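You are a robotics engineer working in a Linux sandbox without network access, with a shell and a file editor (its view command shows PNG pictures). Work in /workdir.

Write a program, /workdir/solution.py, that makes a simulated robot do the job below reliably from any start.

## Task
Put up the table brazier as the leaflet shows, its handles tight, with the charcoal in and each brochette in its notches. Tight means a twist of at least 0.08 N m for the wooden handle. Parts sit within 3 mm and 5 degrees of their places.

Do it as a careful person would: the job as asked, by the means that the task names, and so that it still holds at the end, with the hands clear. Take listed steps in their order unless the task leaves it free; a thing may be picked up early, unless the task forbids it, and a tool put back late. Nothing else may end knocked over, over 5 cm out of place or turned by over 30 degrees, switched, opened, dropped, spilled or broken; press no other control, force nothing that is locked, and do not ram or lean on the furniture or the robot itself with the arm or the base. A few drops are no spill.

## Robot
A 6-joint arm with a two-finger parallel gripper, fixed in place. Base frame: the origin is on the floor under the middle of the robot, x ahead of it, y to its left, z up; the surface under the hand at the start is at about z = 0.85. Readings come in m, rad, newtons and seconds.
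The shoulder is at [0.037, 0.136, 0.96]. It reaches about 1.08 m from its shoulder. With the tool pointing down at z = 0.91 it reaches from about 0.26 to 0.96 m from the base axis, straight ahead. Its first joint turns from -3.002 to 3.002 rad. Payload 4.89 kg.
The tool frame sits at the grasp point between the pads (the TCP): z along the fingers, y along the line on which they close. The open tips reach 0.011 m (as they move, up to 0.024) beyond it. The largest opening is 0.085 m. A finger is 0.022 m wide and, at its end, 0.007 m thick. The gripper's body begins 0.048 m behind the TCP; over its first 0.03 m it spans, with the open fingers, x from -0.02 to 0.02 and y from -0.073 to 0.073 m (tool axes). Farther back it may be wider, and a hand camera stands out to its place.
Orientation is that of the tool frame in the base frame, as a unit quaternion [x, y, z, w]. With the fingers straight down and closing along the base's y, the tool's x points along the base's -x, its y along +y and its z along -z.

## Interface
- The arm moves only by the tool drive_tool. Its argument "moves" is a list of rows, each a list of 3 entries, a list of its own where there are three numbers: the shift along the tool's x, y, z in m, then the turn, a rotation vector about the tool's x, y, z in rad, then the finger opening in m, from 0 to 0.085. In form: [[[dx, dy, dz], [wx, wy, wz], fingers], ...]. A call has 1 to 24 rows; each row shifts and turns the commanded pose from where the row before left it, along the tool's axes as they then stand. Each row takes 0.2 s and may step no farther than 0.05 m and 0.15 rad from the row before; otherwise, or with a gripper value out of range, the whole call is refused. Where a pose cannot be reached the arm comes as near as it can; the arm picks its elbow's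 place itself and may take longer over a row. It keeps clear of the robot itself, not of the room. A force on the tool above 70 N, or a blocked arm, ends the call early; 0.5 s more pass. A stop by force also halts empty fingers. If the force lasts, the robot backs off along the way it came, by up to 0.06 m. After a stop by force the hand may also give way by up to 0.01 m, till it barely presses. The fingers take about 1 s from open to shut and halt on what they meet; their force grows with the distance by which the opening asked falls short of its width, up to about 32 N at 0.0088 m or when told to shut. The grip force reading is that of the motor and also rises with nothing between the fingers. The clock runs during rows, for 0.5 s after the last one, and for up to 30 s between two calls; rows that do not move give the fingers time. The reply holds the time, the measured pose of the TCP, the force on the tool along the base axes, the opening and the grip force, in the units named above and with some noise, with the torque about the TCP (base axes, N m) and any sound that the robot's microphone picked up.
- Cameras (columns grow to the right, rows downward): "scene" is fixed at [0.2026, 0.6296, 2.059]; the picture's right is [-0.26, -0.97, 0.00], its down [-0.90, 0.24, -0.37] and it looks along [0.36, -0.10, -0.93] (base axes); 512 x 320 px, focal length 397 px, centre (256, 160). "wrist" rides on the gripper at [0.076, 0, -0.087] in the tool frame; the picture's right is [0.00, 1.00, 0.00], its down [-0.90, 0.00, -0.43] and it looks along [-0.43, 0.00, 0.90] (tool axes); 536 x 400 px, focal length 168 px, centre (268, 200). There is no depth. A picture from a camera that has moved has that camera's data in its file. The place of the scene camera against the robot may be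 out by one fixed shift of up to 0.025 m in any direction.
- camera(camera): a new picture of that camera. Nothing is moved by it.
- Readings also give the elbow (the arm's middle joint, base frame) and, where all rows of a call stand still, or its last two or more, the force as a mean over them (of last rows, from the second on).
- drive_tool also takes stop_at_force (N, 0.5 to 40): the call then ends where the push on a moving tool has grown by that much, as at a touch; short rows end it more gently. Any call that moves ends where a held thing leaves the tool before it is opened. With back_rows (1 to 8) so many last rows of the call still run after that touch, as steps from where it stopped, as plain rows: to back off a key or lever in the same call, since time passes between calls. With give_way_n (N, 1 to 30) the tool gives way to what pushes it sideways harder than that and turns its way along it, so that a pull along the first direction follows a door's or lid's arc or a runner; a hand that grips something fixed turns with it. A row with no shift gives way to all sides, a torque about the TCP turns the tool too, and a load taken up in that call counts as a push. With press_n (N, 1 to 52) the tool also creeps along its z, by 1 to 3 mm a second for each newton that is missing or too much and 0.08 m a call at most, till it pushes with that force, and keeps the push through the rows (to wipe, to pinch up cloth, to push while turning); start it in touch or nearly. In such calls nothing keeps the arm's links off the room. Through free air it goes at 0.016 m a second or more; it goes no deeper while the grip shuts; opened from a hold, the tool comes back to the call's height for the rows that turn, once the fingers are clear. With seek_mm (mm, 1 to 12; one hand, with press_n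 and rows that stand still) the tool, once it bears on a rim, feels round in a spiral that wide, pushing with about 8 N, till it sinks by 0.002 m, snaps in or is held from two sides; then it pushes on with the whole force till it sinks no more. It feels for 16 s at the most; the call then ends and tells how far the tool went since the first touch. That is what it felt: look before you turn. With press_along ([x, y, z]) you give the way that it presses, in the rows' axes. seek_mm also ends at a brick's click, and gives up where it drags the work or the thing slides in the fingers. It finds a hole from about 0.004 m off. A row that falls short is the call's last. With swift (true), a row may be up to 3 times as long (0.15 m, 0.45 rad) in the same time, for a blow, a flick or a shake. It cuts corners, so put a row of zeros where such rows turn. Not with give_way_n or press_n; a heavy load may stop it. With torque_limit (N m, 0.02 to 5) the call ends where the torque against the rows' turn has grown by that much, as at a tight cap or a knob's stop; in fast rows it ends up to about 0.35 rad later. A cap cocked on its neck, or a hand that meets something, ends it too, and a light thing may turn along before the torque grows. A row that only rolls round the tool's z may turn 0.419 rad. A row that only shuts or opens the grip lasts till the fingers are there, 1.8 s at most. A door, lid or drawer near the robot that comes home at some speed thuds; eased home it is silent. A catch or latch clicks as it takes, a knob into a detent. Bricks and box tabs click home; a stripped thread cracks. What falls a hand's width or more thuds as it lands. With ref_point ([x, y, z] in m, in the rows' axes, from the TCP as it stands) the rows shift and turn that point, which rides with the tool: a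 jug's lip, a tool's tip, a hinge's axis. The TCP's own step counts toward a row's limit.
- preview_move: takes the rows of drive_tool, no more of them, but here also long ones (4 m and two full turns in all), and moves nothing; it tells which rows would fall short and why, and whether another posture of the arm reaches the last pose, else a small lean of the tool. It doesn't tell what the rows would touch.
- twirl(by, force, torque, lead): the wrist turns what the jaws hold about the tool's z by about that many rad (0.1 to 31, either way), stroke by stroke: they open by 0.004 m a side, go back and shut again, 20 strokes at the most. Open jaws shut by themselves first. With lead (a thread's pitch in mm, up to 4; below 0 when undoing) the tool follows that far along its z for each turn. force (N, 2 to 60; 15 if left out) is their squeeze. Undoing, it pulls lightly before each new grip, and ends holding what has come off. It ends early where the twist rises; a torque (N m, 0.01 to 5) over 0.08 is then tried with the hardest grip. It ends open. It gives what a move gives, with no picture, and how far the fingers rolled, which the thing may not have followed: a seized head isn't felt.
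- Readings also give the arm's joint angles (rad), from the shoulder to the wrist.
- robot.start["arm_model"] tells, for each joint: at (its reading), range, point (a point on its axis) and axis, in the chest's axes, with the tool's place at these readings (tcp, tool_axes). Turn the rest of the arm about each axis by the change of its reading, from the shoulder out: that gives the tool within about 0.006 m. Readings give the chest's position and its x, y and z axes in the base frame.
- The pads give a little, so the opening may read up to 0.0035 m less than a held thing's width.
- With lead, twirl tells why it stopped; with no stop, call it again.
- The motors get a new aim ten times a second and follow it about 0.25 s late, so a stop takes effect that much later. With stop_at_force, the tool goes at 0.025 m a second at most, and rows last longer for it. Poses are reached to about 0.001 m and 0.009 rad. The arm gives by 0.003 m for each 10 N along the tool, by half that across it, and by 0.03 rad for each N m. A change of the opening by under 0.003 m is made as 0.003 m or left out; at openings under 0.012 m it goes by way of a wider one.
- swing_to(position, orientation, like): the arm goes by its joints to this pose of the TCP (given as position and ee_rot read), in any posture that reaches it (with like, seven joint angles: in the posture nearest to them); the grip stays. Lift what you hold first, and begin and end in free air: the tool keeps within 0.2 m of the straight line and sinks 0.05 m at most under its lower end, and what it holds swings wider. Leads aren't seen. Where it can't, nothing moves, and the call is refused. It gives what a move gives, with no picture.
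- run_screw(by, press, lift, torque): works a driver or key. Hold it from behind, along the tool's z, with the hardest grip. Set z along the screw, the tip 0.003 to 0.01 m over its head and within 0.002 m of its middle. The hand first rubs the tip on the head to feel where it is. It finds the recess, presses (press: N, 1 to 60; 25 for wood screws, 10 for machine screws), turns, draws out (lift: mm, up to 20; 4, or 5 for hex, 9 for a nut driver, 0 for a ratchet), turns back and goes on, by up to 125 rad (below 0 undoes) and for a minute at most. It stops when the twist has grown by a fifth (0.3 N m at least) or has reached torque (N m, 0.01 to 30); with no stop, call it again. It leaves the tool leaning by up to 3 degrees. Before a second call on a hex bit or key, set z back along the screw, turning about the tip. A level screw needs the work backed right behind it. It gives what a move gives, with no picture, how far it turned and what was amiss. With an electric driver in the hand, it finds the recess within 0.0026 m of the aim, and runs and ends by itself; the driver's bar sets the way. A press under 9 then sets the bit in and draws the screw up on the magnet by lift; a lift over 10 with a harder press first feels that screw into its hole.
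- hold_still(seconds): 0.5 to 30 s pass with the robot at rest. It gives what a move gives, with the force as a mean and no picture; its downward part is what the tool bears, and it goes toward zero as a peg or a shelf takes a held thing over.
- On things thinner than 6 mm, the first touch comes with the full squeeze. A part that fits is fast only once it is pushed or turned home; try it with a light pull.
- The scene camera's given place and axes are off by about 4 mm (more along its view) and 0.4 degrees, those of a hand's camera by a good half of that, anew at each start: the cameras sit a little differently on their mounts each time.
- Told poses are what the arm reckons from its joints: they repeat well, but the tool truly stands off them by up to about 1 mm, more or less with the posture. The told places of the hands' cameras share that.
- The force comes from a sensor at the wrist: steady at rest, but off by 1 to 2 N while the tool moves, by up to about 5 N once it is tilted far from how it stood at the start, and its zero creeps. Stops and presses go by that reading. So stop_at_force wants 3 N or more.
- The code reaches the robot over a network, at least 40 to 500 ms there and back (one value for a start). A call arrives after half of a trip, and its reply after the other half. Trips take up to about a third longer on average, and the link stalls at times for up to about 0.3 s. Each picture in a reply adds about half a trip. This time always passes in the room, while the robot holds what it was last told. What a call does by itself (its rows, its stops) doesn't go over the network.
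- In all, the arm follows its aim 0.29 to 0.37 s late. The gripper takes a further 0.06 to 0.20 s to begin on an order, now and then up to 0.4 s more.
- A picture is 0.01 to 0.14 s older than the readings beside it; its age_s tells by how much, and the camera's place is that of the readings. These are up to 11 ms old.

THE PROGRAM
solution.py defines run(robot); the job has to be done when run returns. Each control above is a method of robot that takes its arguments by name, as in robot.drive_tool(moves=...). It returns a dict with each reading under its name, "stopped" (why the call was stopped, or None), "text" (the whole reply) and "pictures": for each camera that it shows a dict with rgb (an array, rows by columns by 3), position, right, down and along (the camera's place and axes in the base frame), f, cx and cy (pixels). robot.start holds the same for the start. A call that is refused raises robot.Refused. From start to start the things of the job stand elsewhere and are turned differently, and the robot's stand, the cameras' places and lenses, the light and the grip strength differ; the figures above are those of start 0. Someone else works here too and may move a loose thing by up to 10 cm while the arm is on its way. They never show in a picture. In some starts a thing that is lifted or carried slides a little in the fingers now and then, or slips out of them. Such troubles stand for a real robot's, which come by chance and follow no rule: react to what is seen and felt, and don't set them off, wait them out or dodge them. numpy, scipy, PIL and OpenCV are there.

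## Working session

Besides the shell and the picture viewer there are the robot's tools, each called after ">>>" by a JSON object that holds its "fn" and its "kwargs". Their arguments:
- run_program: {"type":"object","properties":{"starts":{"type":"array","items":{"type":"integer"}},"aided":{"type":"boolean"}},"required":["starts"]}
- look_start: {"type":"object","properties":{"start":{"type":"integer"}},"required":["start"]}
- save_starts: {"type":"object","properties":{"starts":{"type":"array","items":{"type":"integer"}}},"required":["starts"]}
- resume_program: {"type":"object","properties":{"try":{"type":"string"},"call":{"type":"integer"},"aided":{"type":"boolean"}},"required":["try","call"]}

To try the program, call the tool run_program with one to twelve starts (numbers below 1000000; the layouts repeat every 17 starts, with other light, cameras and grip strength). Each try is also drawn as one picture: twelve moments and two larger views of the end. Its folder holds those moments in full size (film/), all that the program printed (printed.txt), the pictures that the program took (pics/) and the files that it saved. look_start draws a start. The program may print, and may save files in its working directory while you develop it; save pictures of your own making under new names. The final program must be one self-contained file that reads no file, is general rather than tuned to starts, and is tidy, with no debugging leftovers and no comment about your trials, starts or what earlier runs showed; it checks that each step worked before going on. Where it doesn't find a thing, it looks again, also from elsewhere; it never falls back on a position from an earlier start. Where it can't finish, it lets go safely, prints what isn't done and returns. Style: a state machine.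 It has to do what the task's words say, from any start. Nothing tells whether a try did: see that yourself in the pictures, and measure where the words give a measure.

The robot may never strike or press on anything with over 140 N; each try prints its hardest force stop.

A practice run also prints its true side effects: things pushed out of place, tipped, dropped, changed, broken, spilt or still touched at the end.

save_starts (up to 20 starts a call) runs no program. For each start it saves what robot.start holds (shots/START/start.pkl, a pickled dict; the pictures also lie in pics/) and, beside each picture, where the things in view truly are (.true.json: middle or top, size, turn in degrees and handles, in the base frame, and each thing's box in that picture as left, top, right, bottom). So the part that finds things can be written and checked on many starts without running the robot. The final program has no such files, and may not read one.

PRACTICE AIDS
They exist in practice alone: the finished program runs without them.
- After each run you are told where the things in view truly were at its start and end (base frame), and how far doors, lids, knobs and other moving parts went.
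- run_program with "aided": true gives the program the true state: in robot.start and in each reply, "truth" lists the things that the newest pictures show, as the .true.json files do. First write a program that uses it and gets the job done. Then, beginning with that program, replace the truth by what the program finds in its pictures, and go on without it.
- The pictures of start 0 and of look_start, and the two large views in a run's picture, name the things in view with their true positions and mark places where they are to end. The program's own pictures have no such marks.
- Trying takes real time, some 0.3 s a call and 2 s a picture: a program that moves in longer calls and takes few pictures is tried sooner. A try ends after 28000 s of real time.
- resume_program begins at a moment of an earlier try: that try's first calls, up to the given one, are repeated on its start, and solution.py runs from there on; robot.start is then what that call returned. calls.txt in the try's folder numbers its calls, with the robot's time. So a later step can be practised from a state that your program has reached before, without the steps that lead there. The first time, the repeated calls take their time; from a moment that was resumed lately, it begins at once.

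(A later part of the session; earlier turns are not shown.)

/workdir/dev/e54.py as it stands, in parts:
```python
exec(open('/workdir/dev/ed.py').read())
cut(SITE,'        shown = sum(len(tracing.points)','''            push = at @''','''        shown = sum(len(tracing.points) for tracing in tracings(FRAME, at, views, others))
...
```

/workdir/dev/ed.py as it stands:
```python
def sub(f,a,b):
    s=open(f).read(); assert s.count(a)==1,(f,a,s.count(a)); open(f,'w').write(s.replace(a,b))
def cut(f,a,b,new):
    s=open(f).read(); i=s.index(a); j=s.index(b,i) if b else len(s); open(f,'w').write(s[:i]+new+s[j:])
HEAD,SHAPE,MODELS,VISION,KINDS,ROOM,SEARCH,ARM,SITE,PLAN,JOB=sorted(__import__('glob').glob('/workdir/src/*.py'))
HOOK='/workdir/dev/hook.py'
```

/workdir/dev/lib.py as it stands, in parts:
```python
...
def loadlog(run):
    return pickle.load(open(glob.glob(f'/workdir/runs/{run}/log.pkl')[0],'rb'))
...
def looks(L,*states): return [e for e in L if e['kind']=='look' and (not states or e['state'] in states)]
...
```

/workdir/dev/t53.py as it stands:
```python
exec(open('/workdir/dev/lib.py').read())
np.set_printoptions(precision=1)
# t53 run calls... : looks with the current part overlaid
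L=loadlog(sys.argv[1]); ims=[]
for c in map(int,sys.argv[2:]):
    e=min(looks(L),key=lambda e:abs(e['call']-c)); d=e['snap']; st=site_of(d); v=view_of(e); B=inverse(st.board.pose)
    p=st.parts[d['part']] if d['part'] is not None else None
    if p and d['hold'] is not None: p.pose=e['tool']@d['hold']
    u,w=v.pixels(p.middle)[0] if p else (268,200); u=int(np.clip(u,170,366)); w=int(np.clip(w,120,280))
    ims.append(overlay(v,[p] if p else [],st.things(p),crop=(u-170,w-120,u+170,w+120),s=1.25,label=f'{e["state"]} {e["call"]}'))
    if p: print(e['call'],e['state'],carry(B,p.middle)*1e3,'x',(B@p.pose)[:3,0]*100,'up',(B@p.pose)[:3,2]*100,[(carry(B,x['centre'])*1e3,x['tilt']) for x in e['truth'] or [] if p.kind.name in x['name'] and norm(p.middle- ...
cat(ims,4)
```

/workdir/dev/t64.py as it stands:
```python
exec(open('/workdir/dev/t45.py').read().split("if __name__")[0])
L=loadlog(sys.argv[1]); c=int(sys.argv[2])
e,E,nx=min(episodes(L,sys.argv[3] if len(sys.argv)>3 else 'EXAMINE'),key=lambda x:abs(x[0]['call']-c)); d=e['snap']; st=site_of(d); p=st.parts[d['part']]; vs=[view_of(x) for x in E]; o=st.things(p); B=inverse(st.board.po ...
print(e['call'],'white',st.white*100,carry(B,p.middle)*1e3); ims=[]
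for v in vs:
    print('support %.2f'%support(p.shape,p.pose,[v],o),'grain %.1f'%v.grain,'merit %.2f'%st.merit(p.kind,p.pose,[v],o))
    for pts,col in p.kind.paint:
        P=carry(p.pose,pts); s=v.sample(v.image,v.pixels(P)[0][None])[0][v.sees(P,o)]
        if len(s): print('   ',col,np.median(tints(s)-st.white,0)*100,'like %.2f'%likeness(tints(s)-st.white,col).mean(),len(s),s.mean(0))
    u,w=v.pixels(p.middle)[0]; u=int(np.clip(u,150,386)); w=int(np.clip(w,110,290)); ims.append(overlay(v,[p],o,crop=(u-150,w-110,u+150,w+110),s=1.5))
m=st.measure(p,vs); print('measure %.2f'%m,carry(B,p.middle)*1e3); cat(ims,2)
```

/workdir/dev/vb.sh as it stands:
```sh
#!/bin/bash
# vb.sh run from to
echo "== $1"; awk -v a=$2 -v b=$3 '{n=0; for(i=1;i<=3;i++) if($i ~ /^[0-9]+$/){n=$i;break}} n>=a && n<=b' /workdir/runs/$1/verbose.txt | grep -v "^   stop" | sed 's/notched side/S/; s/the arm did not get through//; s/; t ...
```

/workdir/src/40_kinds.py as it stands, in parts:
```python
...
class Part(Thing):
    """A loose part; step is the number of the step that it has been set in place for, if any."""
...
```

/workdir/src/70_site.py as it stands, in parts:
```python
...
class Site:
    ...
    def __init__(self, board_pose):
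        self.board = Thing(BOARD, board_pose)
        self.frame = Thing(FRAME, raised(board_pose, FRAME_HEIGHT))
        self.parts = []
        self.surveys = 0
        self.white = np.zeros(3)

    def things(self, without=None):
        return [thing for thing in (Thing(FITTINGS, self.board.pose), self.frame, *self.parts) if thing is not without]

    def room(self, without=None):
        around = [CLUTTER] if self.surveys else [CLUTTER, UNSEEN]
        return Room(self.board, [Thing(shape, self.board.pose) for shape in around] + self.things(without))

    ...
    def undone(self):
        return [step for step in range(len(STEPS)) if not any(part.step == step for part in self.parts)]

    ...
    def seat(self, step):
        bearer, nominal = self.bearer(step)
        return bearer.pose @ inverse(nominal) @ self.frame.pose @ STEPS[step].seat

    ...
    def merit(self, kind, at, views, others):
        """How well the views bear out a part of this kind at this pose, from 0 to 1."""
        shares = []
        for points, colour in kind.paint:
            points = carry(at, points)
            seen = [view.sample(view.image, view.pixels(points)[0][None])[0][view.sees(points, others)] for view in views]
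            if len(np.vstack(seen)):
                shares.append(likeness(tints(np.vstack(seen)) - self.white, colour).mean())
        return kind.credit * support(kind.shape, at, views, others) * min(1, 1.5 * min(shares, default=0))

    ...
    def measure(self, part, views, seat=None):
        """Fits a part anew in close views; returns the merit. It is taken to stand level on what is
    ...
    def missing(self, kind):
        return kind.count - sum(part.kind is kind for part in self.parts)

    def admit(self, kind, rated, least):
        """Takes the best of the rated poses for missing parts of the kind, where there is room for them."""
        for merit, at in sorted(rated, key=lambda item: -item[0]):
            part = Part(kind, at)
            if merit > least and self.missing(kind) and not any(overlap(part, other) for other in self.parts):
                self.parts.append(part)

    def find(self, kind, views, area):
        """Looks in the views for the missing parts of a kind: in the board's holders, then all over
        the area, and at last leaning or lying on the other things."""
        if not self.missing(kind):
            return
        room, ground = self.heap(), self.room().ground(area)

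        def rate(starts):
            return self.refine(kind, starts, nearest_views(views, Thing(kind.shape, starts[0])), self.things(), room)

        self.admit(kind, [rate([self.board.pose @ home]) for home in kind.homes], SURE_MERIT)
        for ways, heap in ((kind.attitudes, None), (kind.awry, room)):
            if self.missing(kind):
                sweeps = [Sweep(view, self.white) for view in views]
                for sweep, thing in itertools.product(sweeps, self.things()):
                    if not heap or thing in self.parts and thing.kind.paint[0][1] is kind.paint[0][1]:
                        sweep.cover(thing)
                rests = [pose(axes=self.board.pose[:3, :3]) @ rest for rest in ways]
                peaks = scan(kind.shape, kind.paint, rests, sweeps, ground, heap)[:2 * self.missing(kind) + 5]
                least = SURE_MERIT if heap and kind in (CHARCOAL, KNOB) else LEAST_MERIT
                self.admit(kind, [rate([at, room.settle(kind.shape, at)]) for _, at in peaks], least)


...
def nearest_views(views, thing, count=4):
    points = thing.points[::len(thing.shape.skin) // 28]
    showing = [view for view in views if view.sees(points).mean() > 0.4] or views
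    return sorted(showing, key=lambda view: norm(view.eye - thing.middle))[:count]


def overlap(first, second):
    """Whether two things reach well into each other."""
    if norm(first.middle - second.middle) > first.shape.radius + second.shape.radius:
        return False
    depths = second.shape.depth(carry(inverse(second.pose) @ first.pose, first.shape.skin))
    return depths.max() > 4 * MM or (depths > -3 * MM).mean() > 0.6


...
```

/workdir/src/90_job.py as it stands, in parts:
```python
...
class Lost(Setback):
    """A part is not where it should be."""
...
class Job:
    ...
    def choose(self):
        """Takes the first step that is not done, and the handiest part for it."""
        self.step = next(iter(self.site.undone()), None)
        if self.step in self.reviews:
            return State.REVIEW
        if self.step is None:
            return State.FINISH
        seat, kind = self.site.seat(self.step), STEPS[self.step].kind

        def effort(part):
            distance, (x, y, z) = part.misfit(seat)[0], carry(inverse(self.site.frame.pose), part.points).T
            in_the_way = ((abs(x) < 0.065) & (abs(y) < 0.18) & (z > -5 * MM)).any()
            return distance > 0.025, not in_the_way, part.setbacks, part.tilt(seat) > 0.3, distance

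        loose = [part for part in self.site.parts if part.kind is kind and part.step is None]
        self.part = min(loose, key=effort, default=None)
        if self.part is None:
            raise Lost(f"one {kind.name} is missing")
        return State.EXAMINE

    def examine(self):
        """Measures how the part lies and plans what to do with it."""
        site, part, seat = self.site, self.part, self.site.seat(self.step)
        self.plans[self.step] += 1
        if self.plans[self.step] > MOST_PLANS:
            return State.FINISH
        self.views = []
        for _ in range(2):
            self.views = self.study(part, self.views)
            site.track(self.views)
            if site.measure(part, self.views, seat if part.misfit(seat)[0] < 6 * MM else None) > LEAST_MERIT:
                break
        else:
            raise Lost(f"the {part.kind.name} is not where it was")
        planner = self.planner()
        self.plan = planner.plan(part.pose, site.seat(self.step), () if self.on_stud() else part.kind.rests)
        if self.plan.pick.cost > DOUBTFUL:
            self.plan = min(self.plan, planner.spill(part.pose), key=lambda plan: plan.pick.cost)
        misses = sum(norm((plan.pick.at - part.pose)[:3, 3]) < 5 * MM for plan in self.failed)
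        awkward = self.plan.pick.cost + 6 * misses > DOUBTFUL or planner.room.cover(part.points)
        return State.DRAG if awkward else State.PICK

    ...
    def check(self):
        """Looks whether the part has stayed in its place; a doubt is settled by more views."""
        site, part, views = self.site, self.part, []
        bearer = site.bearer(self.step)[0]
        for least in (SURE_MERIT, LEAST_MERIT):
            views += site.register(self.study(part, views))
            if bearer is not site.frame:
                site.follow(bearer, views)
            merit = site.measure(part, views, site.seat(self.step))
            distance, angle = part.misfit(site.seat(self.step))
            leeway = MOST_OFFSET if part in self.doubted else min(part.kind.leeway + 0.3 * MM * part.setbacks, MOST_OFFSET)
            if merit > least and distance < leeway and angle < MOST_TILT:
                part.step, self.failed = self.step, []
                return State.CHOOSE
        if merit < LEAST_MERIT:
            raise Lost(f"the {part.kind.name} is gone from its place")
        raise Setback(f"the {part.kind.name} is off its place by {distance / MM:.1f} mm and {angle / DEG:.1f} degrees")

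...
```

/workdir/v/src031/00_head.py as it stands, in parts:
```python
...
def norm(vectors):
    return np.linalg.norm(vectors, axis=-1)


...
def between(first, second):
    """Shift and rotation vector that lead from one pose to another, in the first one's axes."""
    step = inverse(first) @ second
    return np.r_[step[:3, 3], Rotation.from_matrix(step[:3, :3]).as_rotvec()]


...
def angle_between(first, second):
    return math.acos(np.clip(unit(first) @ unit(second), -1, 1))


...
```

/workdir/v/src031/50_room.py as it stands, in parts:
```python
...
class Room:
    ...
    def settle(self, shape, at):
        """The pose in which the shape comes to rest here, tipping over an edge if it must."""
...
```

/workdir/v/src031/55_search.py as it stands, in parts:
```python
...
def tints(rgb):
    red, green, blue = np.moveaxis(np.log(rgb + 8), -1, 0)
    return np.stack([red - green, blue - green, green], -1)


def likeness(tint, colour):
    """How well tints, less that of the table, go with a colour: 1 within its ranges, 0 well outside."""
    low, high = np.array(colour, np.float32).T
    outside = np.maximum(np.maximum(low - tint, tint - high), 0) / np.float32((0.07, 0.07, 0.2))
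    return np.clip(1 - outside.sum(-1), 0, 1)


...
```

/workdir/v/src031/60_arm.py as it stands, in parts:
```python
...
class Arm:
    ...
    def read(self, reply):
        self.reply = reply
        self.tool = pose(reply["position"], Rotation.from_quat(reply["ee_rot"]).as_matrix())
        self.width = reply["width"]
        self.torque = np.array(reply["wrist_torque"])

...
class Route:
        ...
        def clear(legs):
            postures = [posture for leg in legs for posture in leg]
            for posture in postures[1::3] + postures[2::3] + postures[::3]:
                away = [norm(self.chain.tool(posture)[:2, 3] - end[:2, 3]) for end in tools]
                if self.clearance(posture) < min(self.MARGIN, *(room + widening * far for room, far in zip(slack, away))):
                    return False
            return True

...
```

View /workdir/v/o.png

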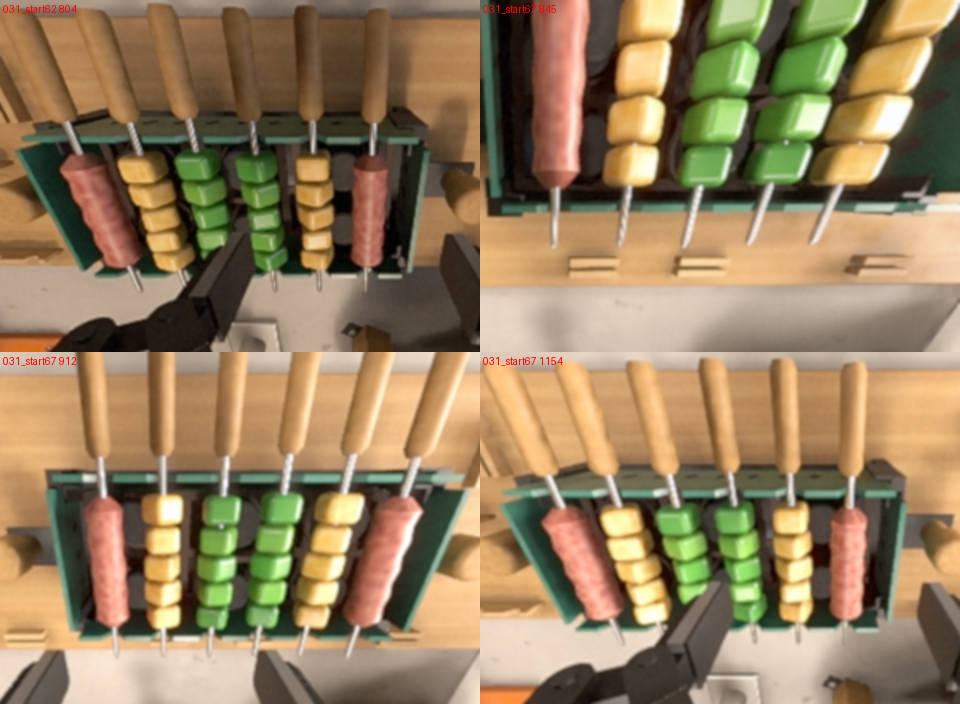

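```bash
cd /workdir && python3 dev/t64.py 031_start67 910 CHECK; python3 dev/t64.py 031_start67 1000 CHECK; cat v/t72.txt
```

```text
910 white [ 10.8 -11.3 522.8] [-22.4 -50.2  84.8]
support 0.69 grain 1.4 merit 0.41
    ((0.0, 0.37), (-9, -0.43), (-0.55, 9)) [ -4.1 -35.8  27.5] like 0.40 5 [250.4 224.9 140.4]
    ((0.17, 0.4), (-0.62, -0.22), (-9, 9)) [ 28.2 -43.5 -52.8] like 1.00 3 [154.  101.7  55.1]
support 0.68 grain 1.5 merit 0.20
    ((0.0, 0.37), (-9, -0.43), (-0.55, 9)) [ -3.8 -26.4  23.5] like 0.20 5 [242.1 222.9 158.2]
    ((0.17, 0.4), (-0.62, -0.22), (-9, 9)) [ 24.5 -45.9 -22.3] like 1.00 3 [197.1 136.   73.6]
support 0.46 grain 1.6 merit 0.00
    ((0.0, 0.37), (-9, -0.43), (-0.55, 9)) [ -7.4 -21.   30.7] like 0.00 5 [253.8 242.  170.7]
    ((0.17, 0.4), (-0.62, -0.22), (-9, 9)) [ 21.4 -35.7 -12.1] like 1.00 3 [221.5 158.8  94.1]
support 0.56 grain 1.6 merit 0.56
    ((0.0, 0.37), (-9, -0.43), (-0.55, 9)) [ 30.3 -72.5 -38.2] like 0.96 5 [189.7 129.8  57.7]
    ((0.17, 0.4), (-0.62, -0.22), (-9, 9)) [ 26.2 -42.6 -42.6] like 1.00 3 [165.9 111.6  62.7]
measure 0.33 [-22.4 -50.2  84.8]
1002 white [ 10.8 -11.3 522.8] [-22.2 -50.7  84.6]
support 0.65 grain 1.4 merit 0.54
    ((0.0, 0.37), (-9, -0.43), (-0.55, 9)) [  4.9 -41.6  17.5] like 0.55 5 [244.7 203.2 116.8]
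    ((0.17, 0.4), (-0.62, -0.22), (-9, 9)) [ 28.3 -44.3 -59.1] like 1.00 3 [144.6  95.2  51. ]
support 0.56 grain 1.3 merit 0.33
    ((0.0, 0.37), (-9, -0.43), (-0.55, 9)) [ 37.3 -66.2 -76.1] like 0.40 5 [162.5 107.4  47.9]
    ((0.17, 0.4), (-0.62, -0.22), (-9, 9)) [ 30.1 -41.5 -74.9] like 1.00 3 [116.3  74.5  39.8]
support 0.61 grain 1.5 merit 0.00
    ((0.0, 0.37), (-9, -0.43), (-0.55, 9)) [ -8.3 -25.2  31.8] like 0.00 5 [255.  247.9 187.5]
    ((0.17, 0.4), (-0.62, -0.22), (-9, 9)) [ 22.7 -40.3 -15.2] like 1.00 3 [214.8 151.6  87. ]
support 0.56 grain 1.2 merit 0.56
    ((0.0, 0.37), (-9, -0.43), (-0.55, 9)) [ 28.  -75.3 -27.8] like 0.76 5 [184.9 126.2  57.1]
    ((0.17, 0.4), (-0.62, -0.22), (-9, 9)) [ 30.4 -42.5 -79.1] like 1.00 3 [118.5  76.2  40.8]
measure 0.39 [-22.2 -50.7  84.6]
```

```bash
cd /workdir && python3 - <<'EOF'
exec(open('/workdir/dev/ed.py').read())
sub(SITE,"""        \"\"\"How well the views bear out a part of this kind at this pose, from 0 to 1.\"\"\"
""","""        \"\"\"How well the views bear out a part of this kind at this pose, from 0 to 1. Glare may
        wash out a colour from some sides, so the view that shows it best counts for half.\"\"\"
""")
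sub(SITE,"""            if len(np.vstack(seen)):
                shares.append(likeness(tints(np.vstack(seen)) - self.white, colour).mean())
""","""            likes = [likeness(tints(rgb) - self.white, colour) for rgb in seen if len(rgb)]
            if likes:
                most = max(len(like) for like in likes)
                shares.append((np.concatenate(likes).mean() + max(like.sum() for like in likes) / most) / 2)
""")
EOF
python3 dev/t64.py 031_start67 910 CHECK | tail -1; python3 dev/t64.py 031_start67 1000 CHECK | tail -1;  python3 dev/t64.py 031_start67 966 CHECK | tail -1; cat v/t72.txt
```

```text
measure 0.55 [-22.1 -50.4  85.5]
measure 0.55 [-22.7 -50.6  85.4]
measure 0.52 [-21.6 -50.   85.1]
031_start55 18 SUR n 20 (was 20)  65s
031_start55 58 SEA n 20 (was 20) ash p [-47 438   7] true 2 old 0 12s
031_start55 79 SEA n 20 (was 20) ash p [-46 437   6] true 2 old 3 12s
031_start55 133 SEA n 20 (was 20) grate [-87 307  10] true 1 old 0 6s
031_start55 471 SEA n 20 (was 19) briqu [  41 -104   62] true 41 old 40 4s
031_start55 480 SUR n 19 (was 19)  21s
```

```bash
cd /workdir && python3 dev/t51.py 031_start55 471 o
```

```text
lost at [-22.5  67.5  60.7]
scan 0s 4
  0.21 [147.5 237.5   2. ] [-25.9  96.6   0. ]
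  0.12 [111.5 237.5  14. ] [-96.6  25.9  -0. ]
  0.10 [147.5 141.5   2. ] [86.6 50.   0. ]
  0.09 [147.5 169.5   2. ] [25.9 96.6  0. ]
    fit 0.17 [144.5 234.5  -2. ] [-22.9  97.3   0.7] 3
    fit 0.17 [111.1 239.9  12.1] [-97.7  13.9 -16.3] 3
    fit 0.08 [144.8 140.   -0.5] [86.7 49.8  1.2] 3
    fit 0.17 [145.8 168.4   0.9] [21.6 97.6 -1.4] 3
scan 4s 44
  0.35 [-20.5  69.5  69.9] [-38.3 -32.1  86.6]
  0.27 [  39.5 -102.5   66.2] [-94.  -34.2  -0. ]
  0.26 [111.5 121.5  71.6] [-47.  -17.1  86.6]
  0.25 [115.5 209.5  62.3] [ 81.4 -29.6  50. ]
  0.24 [-12.5 141.5  45.8] [86.6  0.  50. ]
  0.23 [115.5 133.5  59.6] [43.3 75.  50. ]
  0.23 [115.5 169.5  65.6] [ 76.6 -64.3   0. ]
    fit 0.43 [-19.1  69.9  70.9] [-41.3 -40.6  81.5] 4
    fit 0.50 [  41.4 -104.9   62.7] [-89.3 -45.    2.3] 2
    fit 0.19 [108.9 120.9  68.9] [-45.6 -15.9  87.6] 1
    fit 0.29 [112.4 209.8  60.9] [88.3  0.1 46.9] 2
    fit 0.24 [-13.1 141.6  45.4] [99.8  0.2  6.3] 4
    fit 0.21 [114.4 131.2  59.8] [60.4 55.3 57.4] 1
    fit 0.19 [111.5 171.   67.9] [ 85.2 -51.   11.7] 2
```

View /workdir/v/o.png

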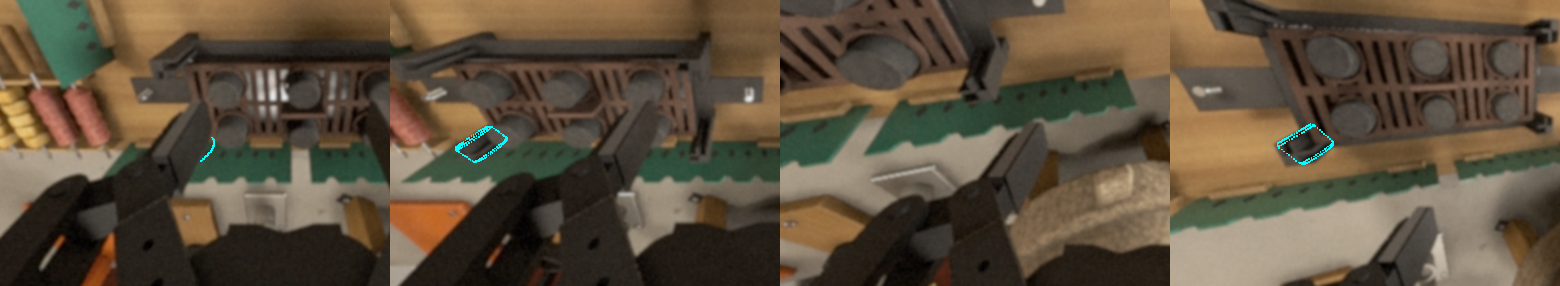

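```bash
cd /workdir && python3 - <<'EOF'
exec(open('/workdir/dev/ed.py').read())
sub(SITE,"""        self.parts = []
""","""        self.parts = []
        self.phantoms = []  # places where a close look did not bear out a part
""")
sub(SITE,"""            if merit > least and self.missing(kind) and not any(overlap(part, other) for other in self.parts):
                self.parts.append(part)
""","""            false = any(norm(part.middle - at) < 12 * MM for at in self.phantoms) or kind is CHARCOAL and overlap(self.frame, part)
            if merit > least and self.missing(kind) and not false and not any(overlap(part, other) for other in self.parts):
                self.parts.append(part)
""".replace("""            false = any(norm(part.middle - at) < 12 * MM for at in self.phantoms) or kind is CHARCOAL and overlap(self.frame, part)
""","""            false = any(norm(part.middle - place) < 12 * MM for place in self.phantoms)
            false |= kind is CHARCOAL and overlap(self.frame, part)
"""))
sub(SITE,"""in the board's holders, then all over
        the area, and at last leaning or lying on the other things.""","""in the board's holders, in the next
        seat, then all over the area, and at last leaning or lying on the other things.""")
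sub(SITE,"""        for ways, heap in ((kind.attitudes""","""        for step in self.undone()[:1]:
            if STEPS[step].kind is kind and self.missing(kind):
                seated = Part(kind, self.seat(step))
                merit = self.measure(seated, nearest_views(views, seated), seated.pose)
                self.admit(kind, [(merit, seated.pose)], LEAST_MERIT)
        for ways, heap in ((kind.attitudes""")
sub(JOB,"""        if self.part is None:
            raise Lost(""","""        if self.part is None:
            self.site.phantoms.clear()
            raise Lost(""")
sub(JOB,"""        else:
            raise Lost(f"the {part.kind.name} is not where""","""        else:
            site.phantoms.append(part.middle)
            raise Lost(f"the {part.kind.name} is not where""")
sub(JOB,"""                part.step, self.failed = self.step, []
""","""                part.step, self.failed, site.phantoms = self.step, [], []
""")
EOF
python3 dev/t51.py 031_start55 471 o; python3 dev/t51.py 031_start56 395 o | grep -v "^  0"; cat v/t72.txt | tail -n +7
```

```text
lost at [-22.5  67.5  60.7]
    fit 0.51 [-21.   67.9  61. ] [  0.1   1.6 100. ] 4
lost at [ -24.8 -131.7  130.2]
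    fit 0.01 [ -67.9 -208.8   28.6] [  0.6  -0.1 100. ] 4
    fit 0.00 [-68. 208.  30.] [  0.  -0. 100.] 1
    fit 0.01 [   1.4 -116.4   59.3] [  1.1   2.9 100. ] 3
scan 2s 11
    fit 0.33 [-124.   -98.1   20.8] [ -5.2 -16.8  98.4] 3
    fit 0.27 [-125.6 -141.1   11.7] [ -0.7   2.5 100. ] 3
    fit 0.33 [-125.1 -101.8   21.8] [  1.   10.1 -99.5] 2
    fit 0.26 [ -84.4 -130.1   30. ] [-1.1  9.7 99.5] 4
    fit 0.19 [ -85.9 -113.2   36.1] [-14.  -62.   77.2] 4
    fit 0.26 [-113.2 -133.4   27.6] [ -2.   -2.1 100. ] 3
    fit 0.21 [ -88.6 -140.8   30.9] [ 2.6 -4.5 99.9] 4
scan 35s 35
    fit 0.68 [ -98.  -131.8   44.4] [-100.    -0.2   -0.4] 3
    fit 0.42 [-125.8 -140.    36.8] [  1.5 -98.7  15.9] 2
    fit 0.46 [-125.2 -102.7   37.8] [ -3.1 -99.8  -5.8] 2
    fit 0.31 [ -95.1 -118.    44.1] [-87.6  48.3  -0.7] 3
    fit 0.27 [ -82.9 -134.6   45.4] [84.  54.3 -0.4] 4
    fit 0.40 [-125.  -154.9   30.8] [ -4.3  99.3 -11. ] 2
    fit 0.44 [-125.9 -130.2   46.6] [  0.2 -94.1  33.8] 2
031_start56 18 SUR n 20 (was 20)  57s
031_start56 196 SEA n 20 (was 20) briqu [-73 -59  14] true 1 old 0 2s
031_start56 395 SEA n 20 (was 19) end p [ -98 -131   44] true 1 old 266 46s
```

```bash
cd /workdir && python3 - <<'EOF'
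exec(open('/workdir/dev/ed.py').read())
blk="""        for step in self.undone()[:1]:
            if STEPS[step].kind is kind and self.missing(kind):
                seated = Part(kind, self.seat(step))
                merit = self.measure(seated, nearest_views(views, seated), seated.pose)
                self.admit(kind, [(merit, seated.pose)], LEAST_MERIT)
"""
sub(SITE,blk,"")
a="""                self.admit(kind, [rate([at, room.settle(kind.shape, at)]) for _, at in peaks], least)
"""
sub(SITE,a,a+blk)
sub(SITE,"""in the board's holders, in the next
        seat, then all over the area, and at last leaning or lying on the other things.""","""in the board's holders, all over the
        area, leaning or lying on the other things, and at last in the seat of the next step.""")
EOF
python3 dev/t51.py 031_start55 471 o | tail -3; cat dev/res2.py; cat dev/drop.py; cat dev/build.sh; cat v/t72.txt | tail -n +10
```

```text
    fit 0.21 [114.4 131.2  59.8] [60.4 55.3 57.4] 1
    fit 0.19 [111.5 171.   67.9] [ 85.2 -51.   11.7] 2
    fit 0.51 [-21.   67.9  61. ] [  0.1   1.6 100. ] 4
# res2.py run:call:STATE:laststep ... -> dev/resume.py (chosen by the arm's pose)
import pickle,sys,zlib,base64
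out=[]
for a in sys.argv[1:]:
    run,c,want,last=a.split(':'); L=pickle.load(open(f'/workdir/runs/{run}/log.pkl','rb'))
    e=next(e for e in L if e['kind']=='state' and e['call']>=int(c) and want==e['state'])
    cam=any(x['kind']=='look' and x['call']==e['call'] for x in L)
    out.append((e['snap']['aim'][:3,3].tolist(),base64.b64encode(zlib.compress(pickle.dumps((e['state'],e['snap'])))).decode(),e['call'],int(last))); print(run,'resume at',e['call']-cam,e['state'],e['snap']['step'])
open('/workdir/dev/resume.py','w').write('''
_RS=%r
_run=run
def run(robot):
    global RESUME,CALL0,STOP
    _,RESUME,CALL0,last=min(_RS,key=lambda r:norm(np.array(r[0])-robot.start['position']))
    STOP=lambda job,state: job.step is not None and job.step>last
    _run(robot)
'''%out)


# ======== dev: drop things on purpose at random moments
import random
_move=Job.move; _pick=Job.pick; _D=dict(seen=set(),left=None,rng=None)
def _pick2(self):
    r=_D['rng']=_D['rng'] or random.Random(repr(self.robot.start['position'])+SEED); _D['left']=None
    if self.step not in _D['seen'] and self.plan.final:
        _D['seen'].add(self.step)
        if r.random()<(PLATE if 8<=self.step<=11 else OTHER): _D['left']=r.choice([r.uniform(.015,.08),r.uniform(.05,.25),r.uniform(.05,.4)])
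    return _pick(self)
def _move2(self,path,stride,**o):
    if self.hold is None or _D['left'] is None: return _move(self,path,stride,**o)
    fine=[blend(a,b,k/8) for a,b in zip([self.arm.aim]+list(path),path) for k in range(1,9)]
    d=np.cumsum([norm(a[:3,3]-b[:3,3]) for a,b in zip([self.arm.aim]+fine,fine)])
    if d[-1]<_D['left']: _D['left']-=d[-1]; return _move(self,path,stride,**o)
    _move(self,fine[:int(np.searchsorted(d,_D['left']))+1],stride,**o); _D['left']=None
    a=self.arm; was=a.opening; at=carry(inverse(self.site.board.pose)@a.tool@self.hold,self.part.shape.middle)
    a.grip(a.width+.008); a.follow([raised(a.aim,.012)],.004); a.grip(was)
    raise Setback('DROP at %s'%(at*1e3).astype(int))
Job.move=_move2; Job.pick=_pick2
SEED='c'; PLATE=.3; OTHER=.13
#!/bin/bash
# build.sh [hook files...]
cd /workdir; cat src/*.py "$@" > solution.py; python3 -c "import ast;ast.parse(open('solution.py').read())" && wc -l solution.py
```

```bash
cd /workdir && dev/vb.sh 031_start55 131 300
```

```text
== 031_start55
!! 131 CARRY DROP at [-88 307  81]
146 step 1 grate [-86.9 307.   10.7] tilt 0 merit 0.61 plan 3.3 lean 40 final 1 err [-1.8  0.  -0.1] t0 t 1025
   held 153 [ 0.  -0.1 -0.1] [-0.  0.] sup 0.53 w 4.0 f 40 err [-1.   0.1  0.1] t0
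   held 158 [-0.4  0.5  0. ] [-0.  -0.1] sup 0.55 w 4.0 f 40 err [-2.4  0.3 -0.4] t0
   lower 162 h 13.0 drift [0. 0. 0.] off [-0.  -0.3]
   back 163 aside -0.0 [-33.   3.   2.] [-18.   7.   0.] [-33.   3.   2.]
   held 164 [2.1 0.5 0.3] [-0.  -6.6] sup 0.46 w 4.0 f 39 err [-2.3  0.8  0.1] t7
   lower 168 h 13.5 drift [-0.1 -0.  -0. ] off [-0.  -0.2]
   back 169 aside -0.0 [-24.   9.   3.] [-23.   9.   2.] [-24.   9.   3.]
   held 170 [-0.   0.1  0.1] [0. 0.] sup 0.21 w 4.0 f 39 err [-2.5  2.  -0.6] t7
   lower 175 h 25.0 drift [0. 0. 0.] off [-0.1 -1. ]
   back 176 aside 0.0 [ 0. -5.  8.] [-18.  10.   2.] [ 0. -5.  8.]
   held 177 [ 0.1  0.4 -0.1] [0.  0.2] sup 0.49 w 4.0 f 40 err [-2.7  0.9  0.2] t1
   lower 180 h 13.5 drift [0. 0. 0.] off [ 0.3 -0.3]
   back 181 aside -0.0 [-31.   1.   2.] [-21.   6.  -1.] [-31.   1.   2.]
!! 181 SET the grate does not go into its place
   held 183 [ 2.1  0.3 -0.2] [-0.  -6.6] sup 0.51 w 4.0 f 40 err [-2.4  0.5 -0.4] t7
   held 186 [2.3 0.9 0.1] [-0.  -6.6] sup 0.57 w 4.0 f 40 err [-2.1  0.9 -0.3] t0
   lower 193 h 0.1 drift [0. 0. 0.] off [-0.2  0.8]
200 step 1 grate [-210.8  401.    -0.7] tilt 0 merit 0.65 plan 1.6 lean 9 final 1 err [-2.7  0.9  0.4] t0 t 1196
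   held 207 [-0.2  0.6 -0.2] [0. 0.] sup 0.63 w 4.0 f 39 err [-1.7  0.   0.3] t0
   held 210 [ 0.   0.4 -0.1] [-0.  0.] sup 0.44 w 4.0 f 39 err [-2.5 -0.2  0.3] t0
   lower 215 h 22.6 drift [0.2 0.1 0. ] off [-0.6 -0.3]
   back 216 aside 0.0 [-4. -7. -2.] [ 8. -6. -2.] [-4. -7. -2.]
   held 217 [-0.2  0.6  0.2] [-0.  -0.1] sup 0.37 w 4.0 f 40 err [-2.   0.2  0.6] t2
   lower 222 h 25.6 drift [0.3 0.1 0. ] off [ 0.5 -0.1]
   back 223 aside -0.0 [ 23. -13.  -3.] [-1. -8. -4.] [ 23. -13.  -3.]
   held 224 [ 0.1  0.6 -0. ] [-0. -0.] sup 0.41 w 4.0 f 40 err [-2.2 -0.2  0.7] t1
   lower 229 h 20.0 drift [0. 0. 0.] off [ 0.2 -0.9]
   back 230 aside 0.0 [-2. -8. -2.] [ 2. -7. -3.] [-2. -8. -2.]
   held 231 [-0.3  0.2  0.1] [-0. -0.] sup 0.30 w 4.0 f 39 err [-2.3 -0.4  0.4] t3
   lower 236 h 27.2 drift [ 0.8 -0.1 -0. ] off [-0.3  0.9]
   back 237 aside -0.0 [ 8. -9. -4.] [ 2. -7. -4.] [ 8. -9. -4.]
!! 237 SET the grate does not go into its place
   held 239 [-0.1  0.5  0.3] [-0.  -0.1] sup 0.37 w 4.0 f 40 err [-1.9  0.3  0.5] t2
   held 242 [-0.3  0.8  0.5] [-0.  -0.2] sup 0.53 w 4.0 f 40 err [-1.5 -0.3  1. ] t2
   lower 248 h 1.4 drift [0. 0. 0.] off [ 0.1 -0.7]
254 step 1 grate [-289.9  399.7   -1. ] tilt 0 merit 0.67 plan 0.8 lean 0 final 1 err [-1.8  0.5  0.2] t0 t 1345
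   held 263 [-0.3  0.7 -0.2] [-0.  0.] sup 0.63 w 4.0 f 40 err [-2.1  0.7  0.3] t0
   held 266 [-0.1  0.2  0. ] [-0. -0.] sup 0.50 w 4.0 f 40 err [-2.7 -0.   0.6] t0
   lower 271 h 0.3 drift [-1.   0.1 -0.1] off [-0.8  0.4]
   check 277 [0.8 0.2 0.6] 0.5   true [1. 0. 0.] 0
282 step 2 briquette [ -88.3 -151.8   10.5] tilt 0 merit 0.73 plan 1.0 lean 0 final 1 err [-0.4  0.3  1.1] t0 t 1436
   held 291 [0.1 0.5 0. ] [-0.  0.] sup 0.44 w 25.9 f 16 err [-0.1  0.4  0.5] t0
   held 294 [ 0.  -0.3  0. ] [0. 0.] sup 0.19 w 25.9 f 16 err [0.2 0.5 0.3] t0
   lower 300 h -0.2 drift [-0.1 -0.   0.1] off [-0.8 -0.2]
```

```bash
cd /workdir && for r in runs/031_* runs/026_*; do echo -n "$(basename $r) $(grep -m1 survey $r/verbose.txt | sed 's/.*\] \[/[/; s/ t.*//'): "; awk '/ step [0-9]+ /{s=$3} s<=1&&/held/{match($0,/err \[[^]]*\]/); e=substr($0,RSTART+4,RLENGTH-4)} s<=1&&/lower/{printf "%s:%s h%s ", s,e,$4}' $r/verbose.txt | sed 's/  */ /g' | cut -c1-130; echo; done | grep -v '^$'; for r in runs/028_*; do awk '/ step [0-9]+ /{s=$3} s<=1&&/lower/{printf "%s:h%s ", s,$4}' $r/verbose.txt; echo -n "| "; done; python3 - <<'EOF'
exec(open('/workdir/dev/lib.py').read())
np.set_printoptions(precision=1)
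for run in ('031_start55','031_start60','031_start67'):
  L=loadlog(run); d=next(e for e in L if e['kind']=='state' and e['state']=='SURVEY')['snap']; c=between(HOME,d['corr']); print(run,c[:3]*1e3,c[3:]/DEG)
  for e in looks(L,'LOCATE','CALIBRATE'): print('   ',e['call'],(e['tool'][:3,3]*1e3),'yaw %.0f'%(math.atan2(e['tool'][1,0],e['tool'][0,0])/DEG),'lean %.0f'%(angle_between(e['tool'][:3,2],-EZ)/DEG))
EOF
```

```text
031_start52 [641.8 365.6 892.1]: 0:[-0.5 0.2 -0.8] h-0.5 1:[ 0.3 0.2 -0. ] h0.2 
031_start53 [691.8 415.  892.1]: 0:[-1.6 -0. 0.3] h0.6 0:[ 0.4 0.4 -0.9] h-0.4 1:[ 0.3 -0.2 0.5] h0.3 
031_start55 [792.3 365.  892. ]: 0:[-0.5 0.3 -0.4] h-0.3 1:[-2.4 0.3 -0.4] h13.0 1:[-2.3 0.8 0.1] h13.5 1:[-2.5 2. -0.6] h25.0 1:[-2.7 0.9 0.2] h13.5 1:[-2.1 0.9 -
031_start56 [692.  315.5 892.3]: 0:[-0.2 0.1 0.3] h1.3 1:[0.2 0.3 0.7] h0.3 
031_start57 [591.4 315.7 891. ]: 0:[ 0.7 -0. -0.7] h-0.1 1:[0.7 0.1 0.6] h0.2 
031_start59 [592.9 465.2 892.2]: 0:[-1.8 -0.3 0.3] h-0.1 0:[-0.2 0.3 0.2] h-0.1 1:[-0.1 -0.2 -0. ] h0.1 
031_start60 [741.5 364.5 891.5]: 0:[ 0.6 0. -0.8] h-0.9 0:[-1.4 0.6 -0.6] h0.0 0:[0.7 0. 0.2] h0.3 1:[ 0.2 -0.4 -0.2] h0.2 
031_start62 [592.5 314.5 891.3]: 0:[ 0.4 0.6 -0.4] h0.1 1:[-0. 0.7 -0.5] h-0.1 
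031_start63 [691.7 364.  891.7]: 0:[-0.1 0.9 -1.1] h-0.9 1:[-0.3 0.7 -0.3] h-0.1 
031_start64 [742.6 365.1 891.6]: 0:[-1.3 -1.3 2.3] h0.7 0:[-0.4 -0.1 -0.7] h0.2 1:[-0.2 0.3 0.1] h0.4 
031_start65 [591.7 314.8 891.6]: 0:[ 0.1 -0.1 -0.1] h-0.0 1:[-0.3 -0.2 -0.1] h0.0 
031_start67 [742.8 364.1 892.3]: 0:[-0.1 1.4 -0.1] h-0.6 1:[ 0.1 0.3 -0.5] h-0.2 
026_start17 [641.5 365.2 891.1]: 0:[-0.3 -0.1 -0.2] h33.8 0:[-0.1 0.1 -0.8] h-1.6 1:[-0.2 0.1 -0.4] h0.1 1:[-0.1 -0.4 -0.2] h0.6 
026_start18 [641.8 364.8 891.9]: 0:[-0.3 0.1 -0.1] h-0.2 1:[ 0.4 -0.2 0.3] h0.3 
026_start19 [692.3 415.1 891.6]: 0:[-2.1 -0.2 1.1] h0.6 0:[-0.7 1.5 -0.8] h-1.0 1:[ 0.8 1. -0.2] h-0.3 1:[ 0.6 -0. -0. ] h0.3 
026_start20 [742.4 364.5 892.2]: 0:[-0.2 0.6 -0.1] h-0.8 0:[ 0.1 0.6 -0.3] h0.2 1:[-0.3 0.4 -0.1] h0.1 
026_start21 [791.9 364.5 891.9]: 0:[-0.2 1.2 0.2] h0.2 0:[0.4 0.5 0. ] h0.0 1:[0.2 0.9 0.1] h0.1 
026_start23 [591.9 315.2 892. ]: 0:[-0.6 0.6 0.2] h0.4 1:[ 0.2 -1.1 0.1] h-0.0 
026_start24 [691.3 365.  891.7]: 0:[ -1.1 0.1 -12.8] h-9.5 0:[ 0.7 -0. -0.5] h0.2 1:[ 0.5 -0.2 0.1] h0.4 
026_start25 [591.9 465.  892.3]: 0:[-3.8 -0.5 4.1] h-0.4 0:[ 0.3 -0.4 -0.9] h-0.6 1:[ 0.1 -0.2 0.4] h0.0 
026_start27 [692.  365.4 892. ]: 0:[-0.3 -1.9 1. ] h1.2 0:[-0.1 -0.4 -0.3] h-0.1 1:[-0.1 -0.3 -0.1] h0.3 
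026_start28 [592.2 314.1 891.9]: 0:[-0.3 -0. 0.2] h-0.1 1:[ 0.3 0.4 -0.3] h0.5 
026_start30 [741.9 365.6 891.8]: 0:[ 0.3 0.2 -0.4] h-0.6 0:[ 0.3 -0.6 0.1] h0.3 1:[-0.4 -0.3 -0.1] h0.5 1:[ 0.1 -0.5 0.6] h0.2 
026_start32 [641.9 415.8 892.2]: 0:[-2.5 -1.1 0.6] h0.5 0:[ 0.5 -0.5 -0.7] h-0.0 1:[ 0.1 -0.6 0. ] h0.1 
0:h0.2 1:h0.4 | 0:h-0.1 0:h0.1 1:h0.5 | 0:h21.9 0:h0.2 1:h0.5 | 0:h-0.0 1:h0.3 | 0:h0.1 1:h0.4 | 0:h-0.8 0:h0.2 0:h0.3 1:h0.4 | 0:h0.8 0:h-0.3 1:h-0.2 | 0:h1.4 0:h0.1 1:h0.2 | 0:h0.3 0:h-0.4 1:h0.7 | 0:h-0.1 0:h0.4 1:h0.3 | 0:h-0.2 0:h2.7 1:h0.2 | 0:h-0.2 1:h0.6 | 031_start55 [ 2.  -2.   3.8] [-0.1 -0.   0.1]
    3 [ 825.8  249.8 1040.9] yaw 180 lean 0
    5 [ 806.2  443.5 1043.5] yaw 180 lean 22
    7 [842.9 291.9 978. ] yaw -180 lean 0
    9 [767.5 335.6 978.5] yaw -60 lean 0
    11 [801.1 437.  966.1] yaw -150 lean 0
    13 [791.8 382.3 978.1] yaw 90 lean 0
031_start60 [ 2.3 -0.3 -3. ] [ 0.1  0.3 -0.1]
    3 [ 753.8  286.  1040.6] yaw -180 lean 0
    5 [ 753.8  446.5 1041. ] yaw 180 lean 0
    7 [793.3 290.1 970.9] yaw 180 lean 0
    9 [718.1 334.6 971.3] yaw -60 lean 0
    11 [786.7 456.3 971.2] yaw -150 lean 0
    13 [743.6 380.9 972. ] yaw 90 lean 0
031_start67 [ 1.   0.8 -1.1] [-0.3 -0.   0.1]
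    3 [ 759.3  286.3 1041.5] yaw 180 lean 0
    5 [ 759.6  446.  1041.4] yaw 180 lean 0
    7 [791.5 292.9 973.1] yaw 180 lean 0
    9 [717.  336.  972.6] yaw -60 lean 0
    11 [783.9 457.8 973.6] yaw -150 lean 0
    13 [741.8 382.6 972.8] yaw 90 lean 0
```

```bash
cd /workdir && python3 dev/t53.py 031_start55 146 158 210 266; cat v/t72.txt | tail -n +10
```

```text
146 EXAMINE [-87.  307.3  10.2] x [99.1 13.4 -0. ] up [ -0.2   1.7 100. ] [(array([-87.9, 307.1,  11. ]), 0)]
158 SET [  2.4   0.5 101.5] x [   1.  -100.    -0.2] up [  0.2  -0.1 100. ] [(array([  2.7,  -0.1, 102. ]), 0)]
210 SET [  2.1  -0.6 100.9] x [ -0.3 100.   -0. ] up [  0.1   0.  100. ] [(array([  1.7,  -0.1, 101. ]), 0)]
266 SET [  2.2  -0.4 103.1] x [ -1.  100.   -0.4] up [  0.4   0.4 100. ] [(array([  1.7,  -0.1, 103. ]), 0)]
```

View /workdir/v/o.png

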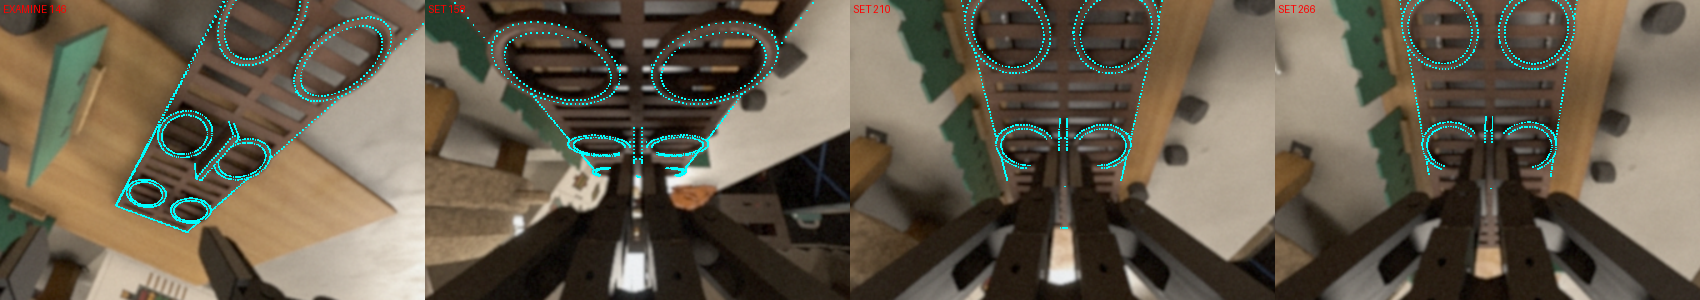

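```bash
cd /workdir && cat > dev/t73.py <<'EOF'
exec(open('/workdir/dev/t45.py').read().split("if __name__")[0])
for r in [r for g in sys.argv[1:] for r in sorted(glob.glob('/workdir/runs/'+g))]:
    run=os.path.basename(r)
    try: L=loadlog(run)
    except Exception: continue
    S=[(i,e) for i,e in enumerate(L) if e['kind']=='state' and e['snap'] and e['state'] not in('LOCATE','CALIBRATE')]
    F0=S[0][1]['snap']['frame']
    for (i,a),(j,b) in zip(S,S[1:]):
        A,Bf=a['snap']['frame'],b['snap']['frame']
        if norm(A[:3,3]-Bf[:3,3])>1e-5:
            E=L[i+1:j]; tr=[x for y in E for x in y['truth'] or [] if 'frame' in x['name']]
            ds=[norm(np.array(x['pic']['position'])-A[:3,3])*1e3 for x in E]
            print(run,a['call'],a['state'],'step',a['snap']['step'],'from',(A-F0)[:2,3]*1e3,'to',(Bf-F0)[:2,3]*1e3,'yaw %.1f'%(between(F0,Bf)[5]/DEG),'true',tr and (np.array(tr[-1]['centre'][:2])-F0[:2,3])*1e3,tr and tr[-1]['yaw'],'dist',np.sort(ds)[:4].astype(int))
EOF
python3 dev/t73.py '031_*' '028_*' '026_*' '024_*'
```

```text
031_start53 385 EXAMINE step 12 from [0. 0.] to [ 4.7 -1.2] yaw -1.8 true [ 0.2 -0. ] -90.0 dist [351 398]
031_start53 408 EXAMINE step 12 from [ 4.7 -1.2] to [-0.9 -0.8] yaw 0.2 true [ 0.2 -0. ] -90.0 dist [324 364]
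031_start55 142 EXAMINE step 1 from [0. 0.] to [ 2.4 -0.2] yaw 0.5 true [-0.3 -0. ] -90.0 dist [299 372]
031_start55 273 CHECK step 1 from [ 2.4 -0.2] to [ 0.3 -0.2] yaw -0.0 true [-0.3 -0. ] -90.0 dist [192 194]
031_start59 318 EXAMINE step 8 from [0. 0.] to [0.7 0.5] yaw 0.5 true [-0.9 -0.2] -90.0 dist [196 298]
031_start59 340 CHECK step 8 from [0.7 0.5] to [-0.1  0.1] yaw 0.0 true [-0.9 -0.2] -90.0 dist [164 241]
031_start59 429 EXAMINE step 12 from [-0.1  0.1] to [ 1.5 -0.1] yaw -0.4 true [-0.9 -0.2] -90.0 dist [295 304]
031_start59 450 EXAMINE step 12 from [ 1.5 -0.1] to [-0.1 -0.1] yaw -0.0 true [-0.9 -0.2] -90.0 dist [241 259]
031_start59 644 EXAMINE step 18 from [-0.1 -0.1] to [2.4 2.9] yaw -0.5 true [-0.9 -0.2] -90.0 dist [379 447]
031_start59 668 CHECK step 18 from [2.4 2.9] to [ 0.1 -0. ] yaw 0.1 true [-0.9 -0.2] -90.0 dist [200 202 228 229]
031_start60 85 SEARCH step 0 from [0. 0.] to [ 1.9 -0. ] yaw 0.2 true [0.5 0.5] -90.0 dist [324 329 440 444]
031_start60 121 CHECK step 0 from [ 1.9 -0. ] to [0.2 0.2] yaw -0.0 true [0.5 0.5] -90.0 dist [173 175 176 177]
031_start60 517 EXAMINE step 11 from [0.2 0.2] to [-1.2  0.2] yaw -0.4 true [0.5 0.5] -90.0 dist [176 236]
031_start60 535 SEARCH step 11 from [-1.2  0.2] to [ 0.3 -0.2] yaw -0.1 true [0.5 0.5] -90.0 dist [195 202 210 255]
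031_start64 648 EXAMINE step 16 from [0. 0.] to [-1.2  5.4] yaw 0.3 true [-0.6 -0.1] -90.0 dist [408 456]
031_start64 668 CHECK step 16 from [-1.2  5.4] to [0.1 0.2] yaw 0.1 true [-0.6 -0.1] -90.0 dist [216 218 225 226]
031_start65 727 EXAMINE step 18 from [0. 0.] to [0.1 2.2] yaw -0.3 true [0.3 0.2] -90.0 dist [380 447]
031_start65 782 CHECK step 18 from [0.1 2.2] to [0.8 0.1] yaw -0.2 true [0.3 0.2] -90.0 dist [200 230]
031_start67 689 EXAMINE step 15 from [0. 0.] to [1.5 0.7] yaw -0.4 true [-0.8  0.9] -90.0 dist [307 362]
031_start67 710 EXAMINE step 15 from [1.5 0.7] to [0.1 0.6] yaw 0.1 true [-0.8  0.9] -90.0 dist [320 352]
028_start40 257 EXAMINE step 7 from [0. 0.] to [1.1 1.5] yaw 0.3 true [] [] dist [166 225]
028_start40 279 CHECK step 7 from [1.1 1.5] to [-0.1  0.1] yaw -0.1 true [] [] dist [172 199]
028_start40 538 EXAMINE step 15 from [-0.1  0.1] to [1.1 2.7] yaw -0.1 true [] [] dist [345 410]
028_start40 558 CHECK step 15 from [1.1 2.7] to [-0.1  0.4] yaw -0.0 true [] [] dist [201 230 231 245]
028_start44 401 EXAMINE step 12 from [0. 0.] to [ 2.4 -0.5] yaw -0.7 true [] [] dist [347 359]
028_start44 427 EXAMINE step 12 from [ 2.4 -0.5] to [-0.6 -0.7] yaw 0.5 true [] [] dist [317 322]
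028_start44 535 CHECK step 14 from [-0.6 -0.7] to [0.  0.2] yaw 0.0 true [] [] dist [201 239]
028_start44 648 EXAMINE step 19 from [0.  0.2] to [-0.3 -0.6] yaw 0.6 true [] [] dist [311 374]
028_start49 235 EXAMINE step 6 from [0. 0.] to [-1.2 -1.8] yaw -0.1 true [] [] dist [195 246]
028_start49 255 CHECK step 6 from [-1.2 -1.8] to [-0.1  0.1] yaw 0.0 true [] [] dist [169 176]
026_start19 68 EXAMINE step 0 from [0. 0.] to [ 5.6 -3.6] yaw 0.2 true [-0.3 -0.1] -90.0 dist [303 327]
026_start19 87 SEARCH step 0 from [ 5.6 -3.6] to [ 1.  -0.7] yaw 0.2 true [-0.3 -0.1] -90.0 dist [296 325 412 433]
026_start19 144 SEARCH step 1 from [ 1.  -0.7] to [-0.9  0.1] yaw -0.1 true [-0.3 -0.1] -90.0 dist [239 317 320 400]
026_start19 532 EXAMINE step 11 from [-0.9  0.1] to [0.9 1.2] yaw -0.3 true [-0.3 -0.1] -90.0 dist [184 228]
026_start19 583 EXAMINE step 11 from [0.9 1.2] to [-0.4 -0.8] yaw -0.0 true [-0.3 -0.1] -90.0 dist [158 234]
026_start19 683 EXAMINE step 12 from [-0.4 -0.8] to [2.9 0.1] yaw -0.8 true [-0.3 -0.1] -90.0 dist [350 397]
026_start19 818 EXAMINE step 12 from [2.9 0.1] to [-0.1 -0.2] yaw -0.2 true [-0.3 -0.1] -90.0 dist [156 227]
026_start19 1123 EXAMINE step 17 from [-0.1 -0.2] to [ 2.6 -0. ] yaw -0.6 true [-0.3 -0.1] -90.0 dist [320 330]
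026_start19 1147 CHECK step 17 from [ 2.6 -0. ] to [0.7 0. ] yaw -0.1 true [-0.3 -0.1] -90.0 dist [204 225]
026_start30 418 EXAMINE step 12 from [0. 0.] to [ 3.9 -0. ] yaw -1.4 true [ 0.1 -0.6] -90.0 dist [383 425]
026_start30 496 EXAMINE step 12 from [ 3.9 -0. ] to [-0.3 -0.6] yaw 0.2 true [ 0.1 -0.6] -90.0 dist [356 386]
026_start32 372 EXAMINE step 9 from [0. 0.] to [2.3 0.1] yaw -0.8 true [ 0.1 -0.8] -90.0 dist [245 310]
026_start32 397 EXAMINE step 9 from [2.3 0.1] to [0.6 0.4] yaw 0.2 true [ 0.1 -0.8] -90.0 dist [286 344]
026_start32 700 SEARCH step 16 from [0.6 0.4] to [-0.8 -0. ] yaw 0.4 true [ 0.1 -0.8] -90.0 dist [386 390 529 531]
```

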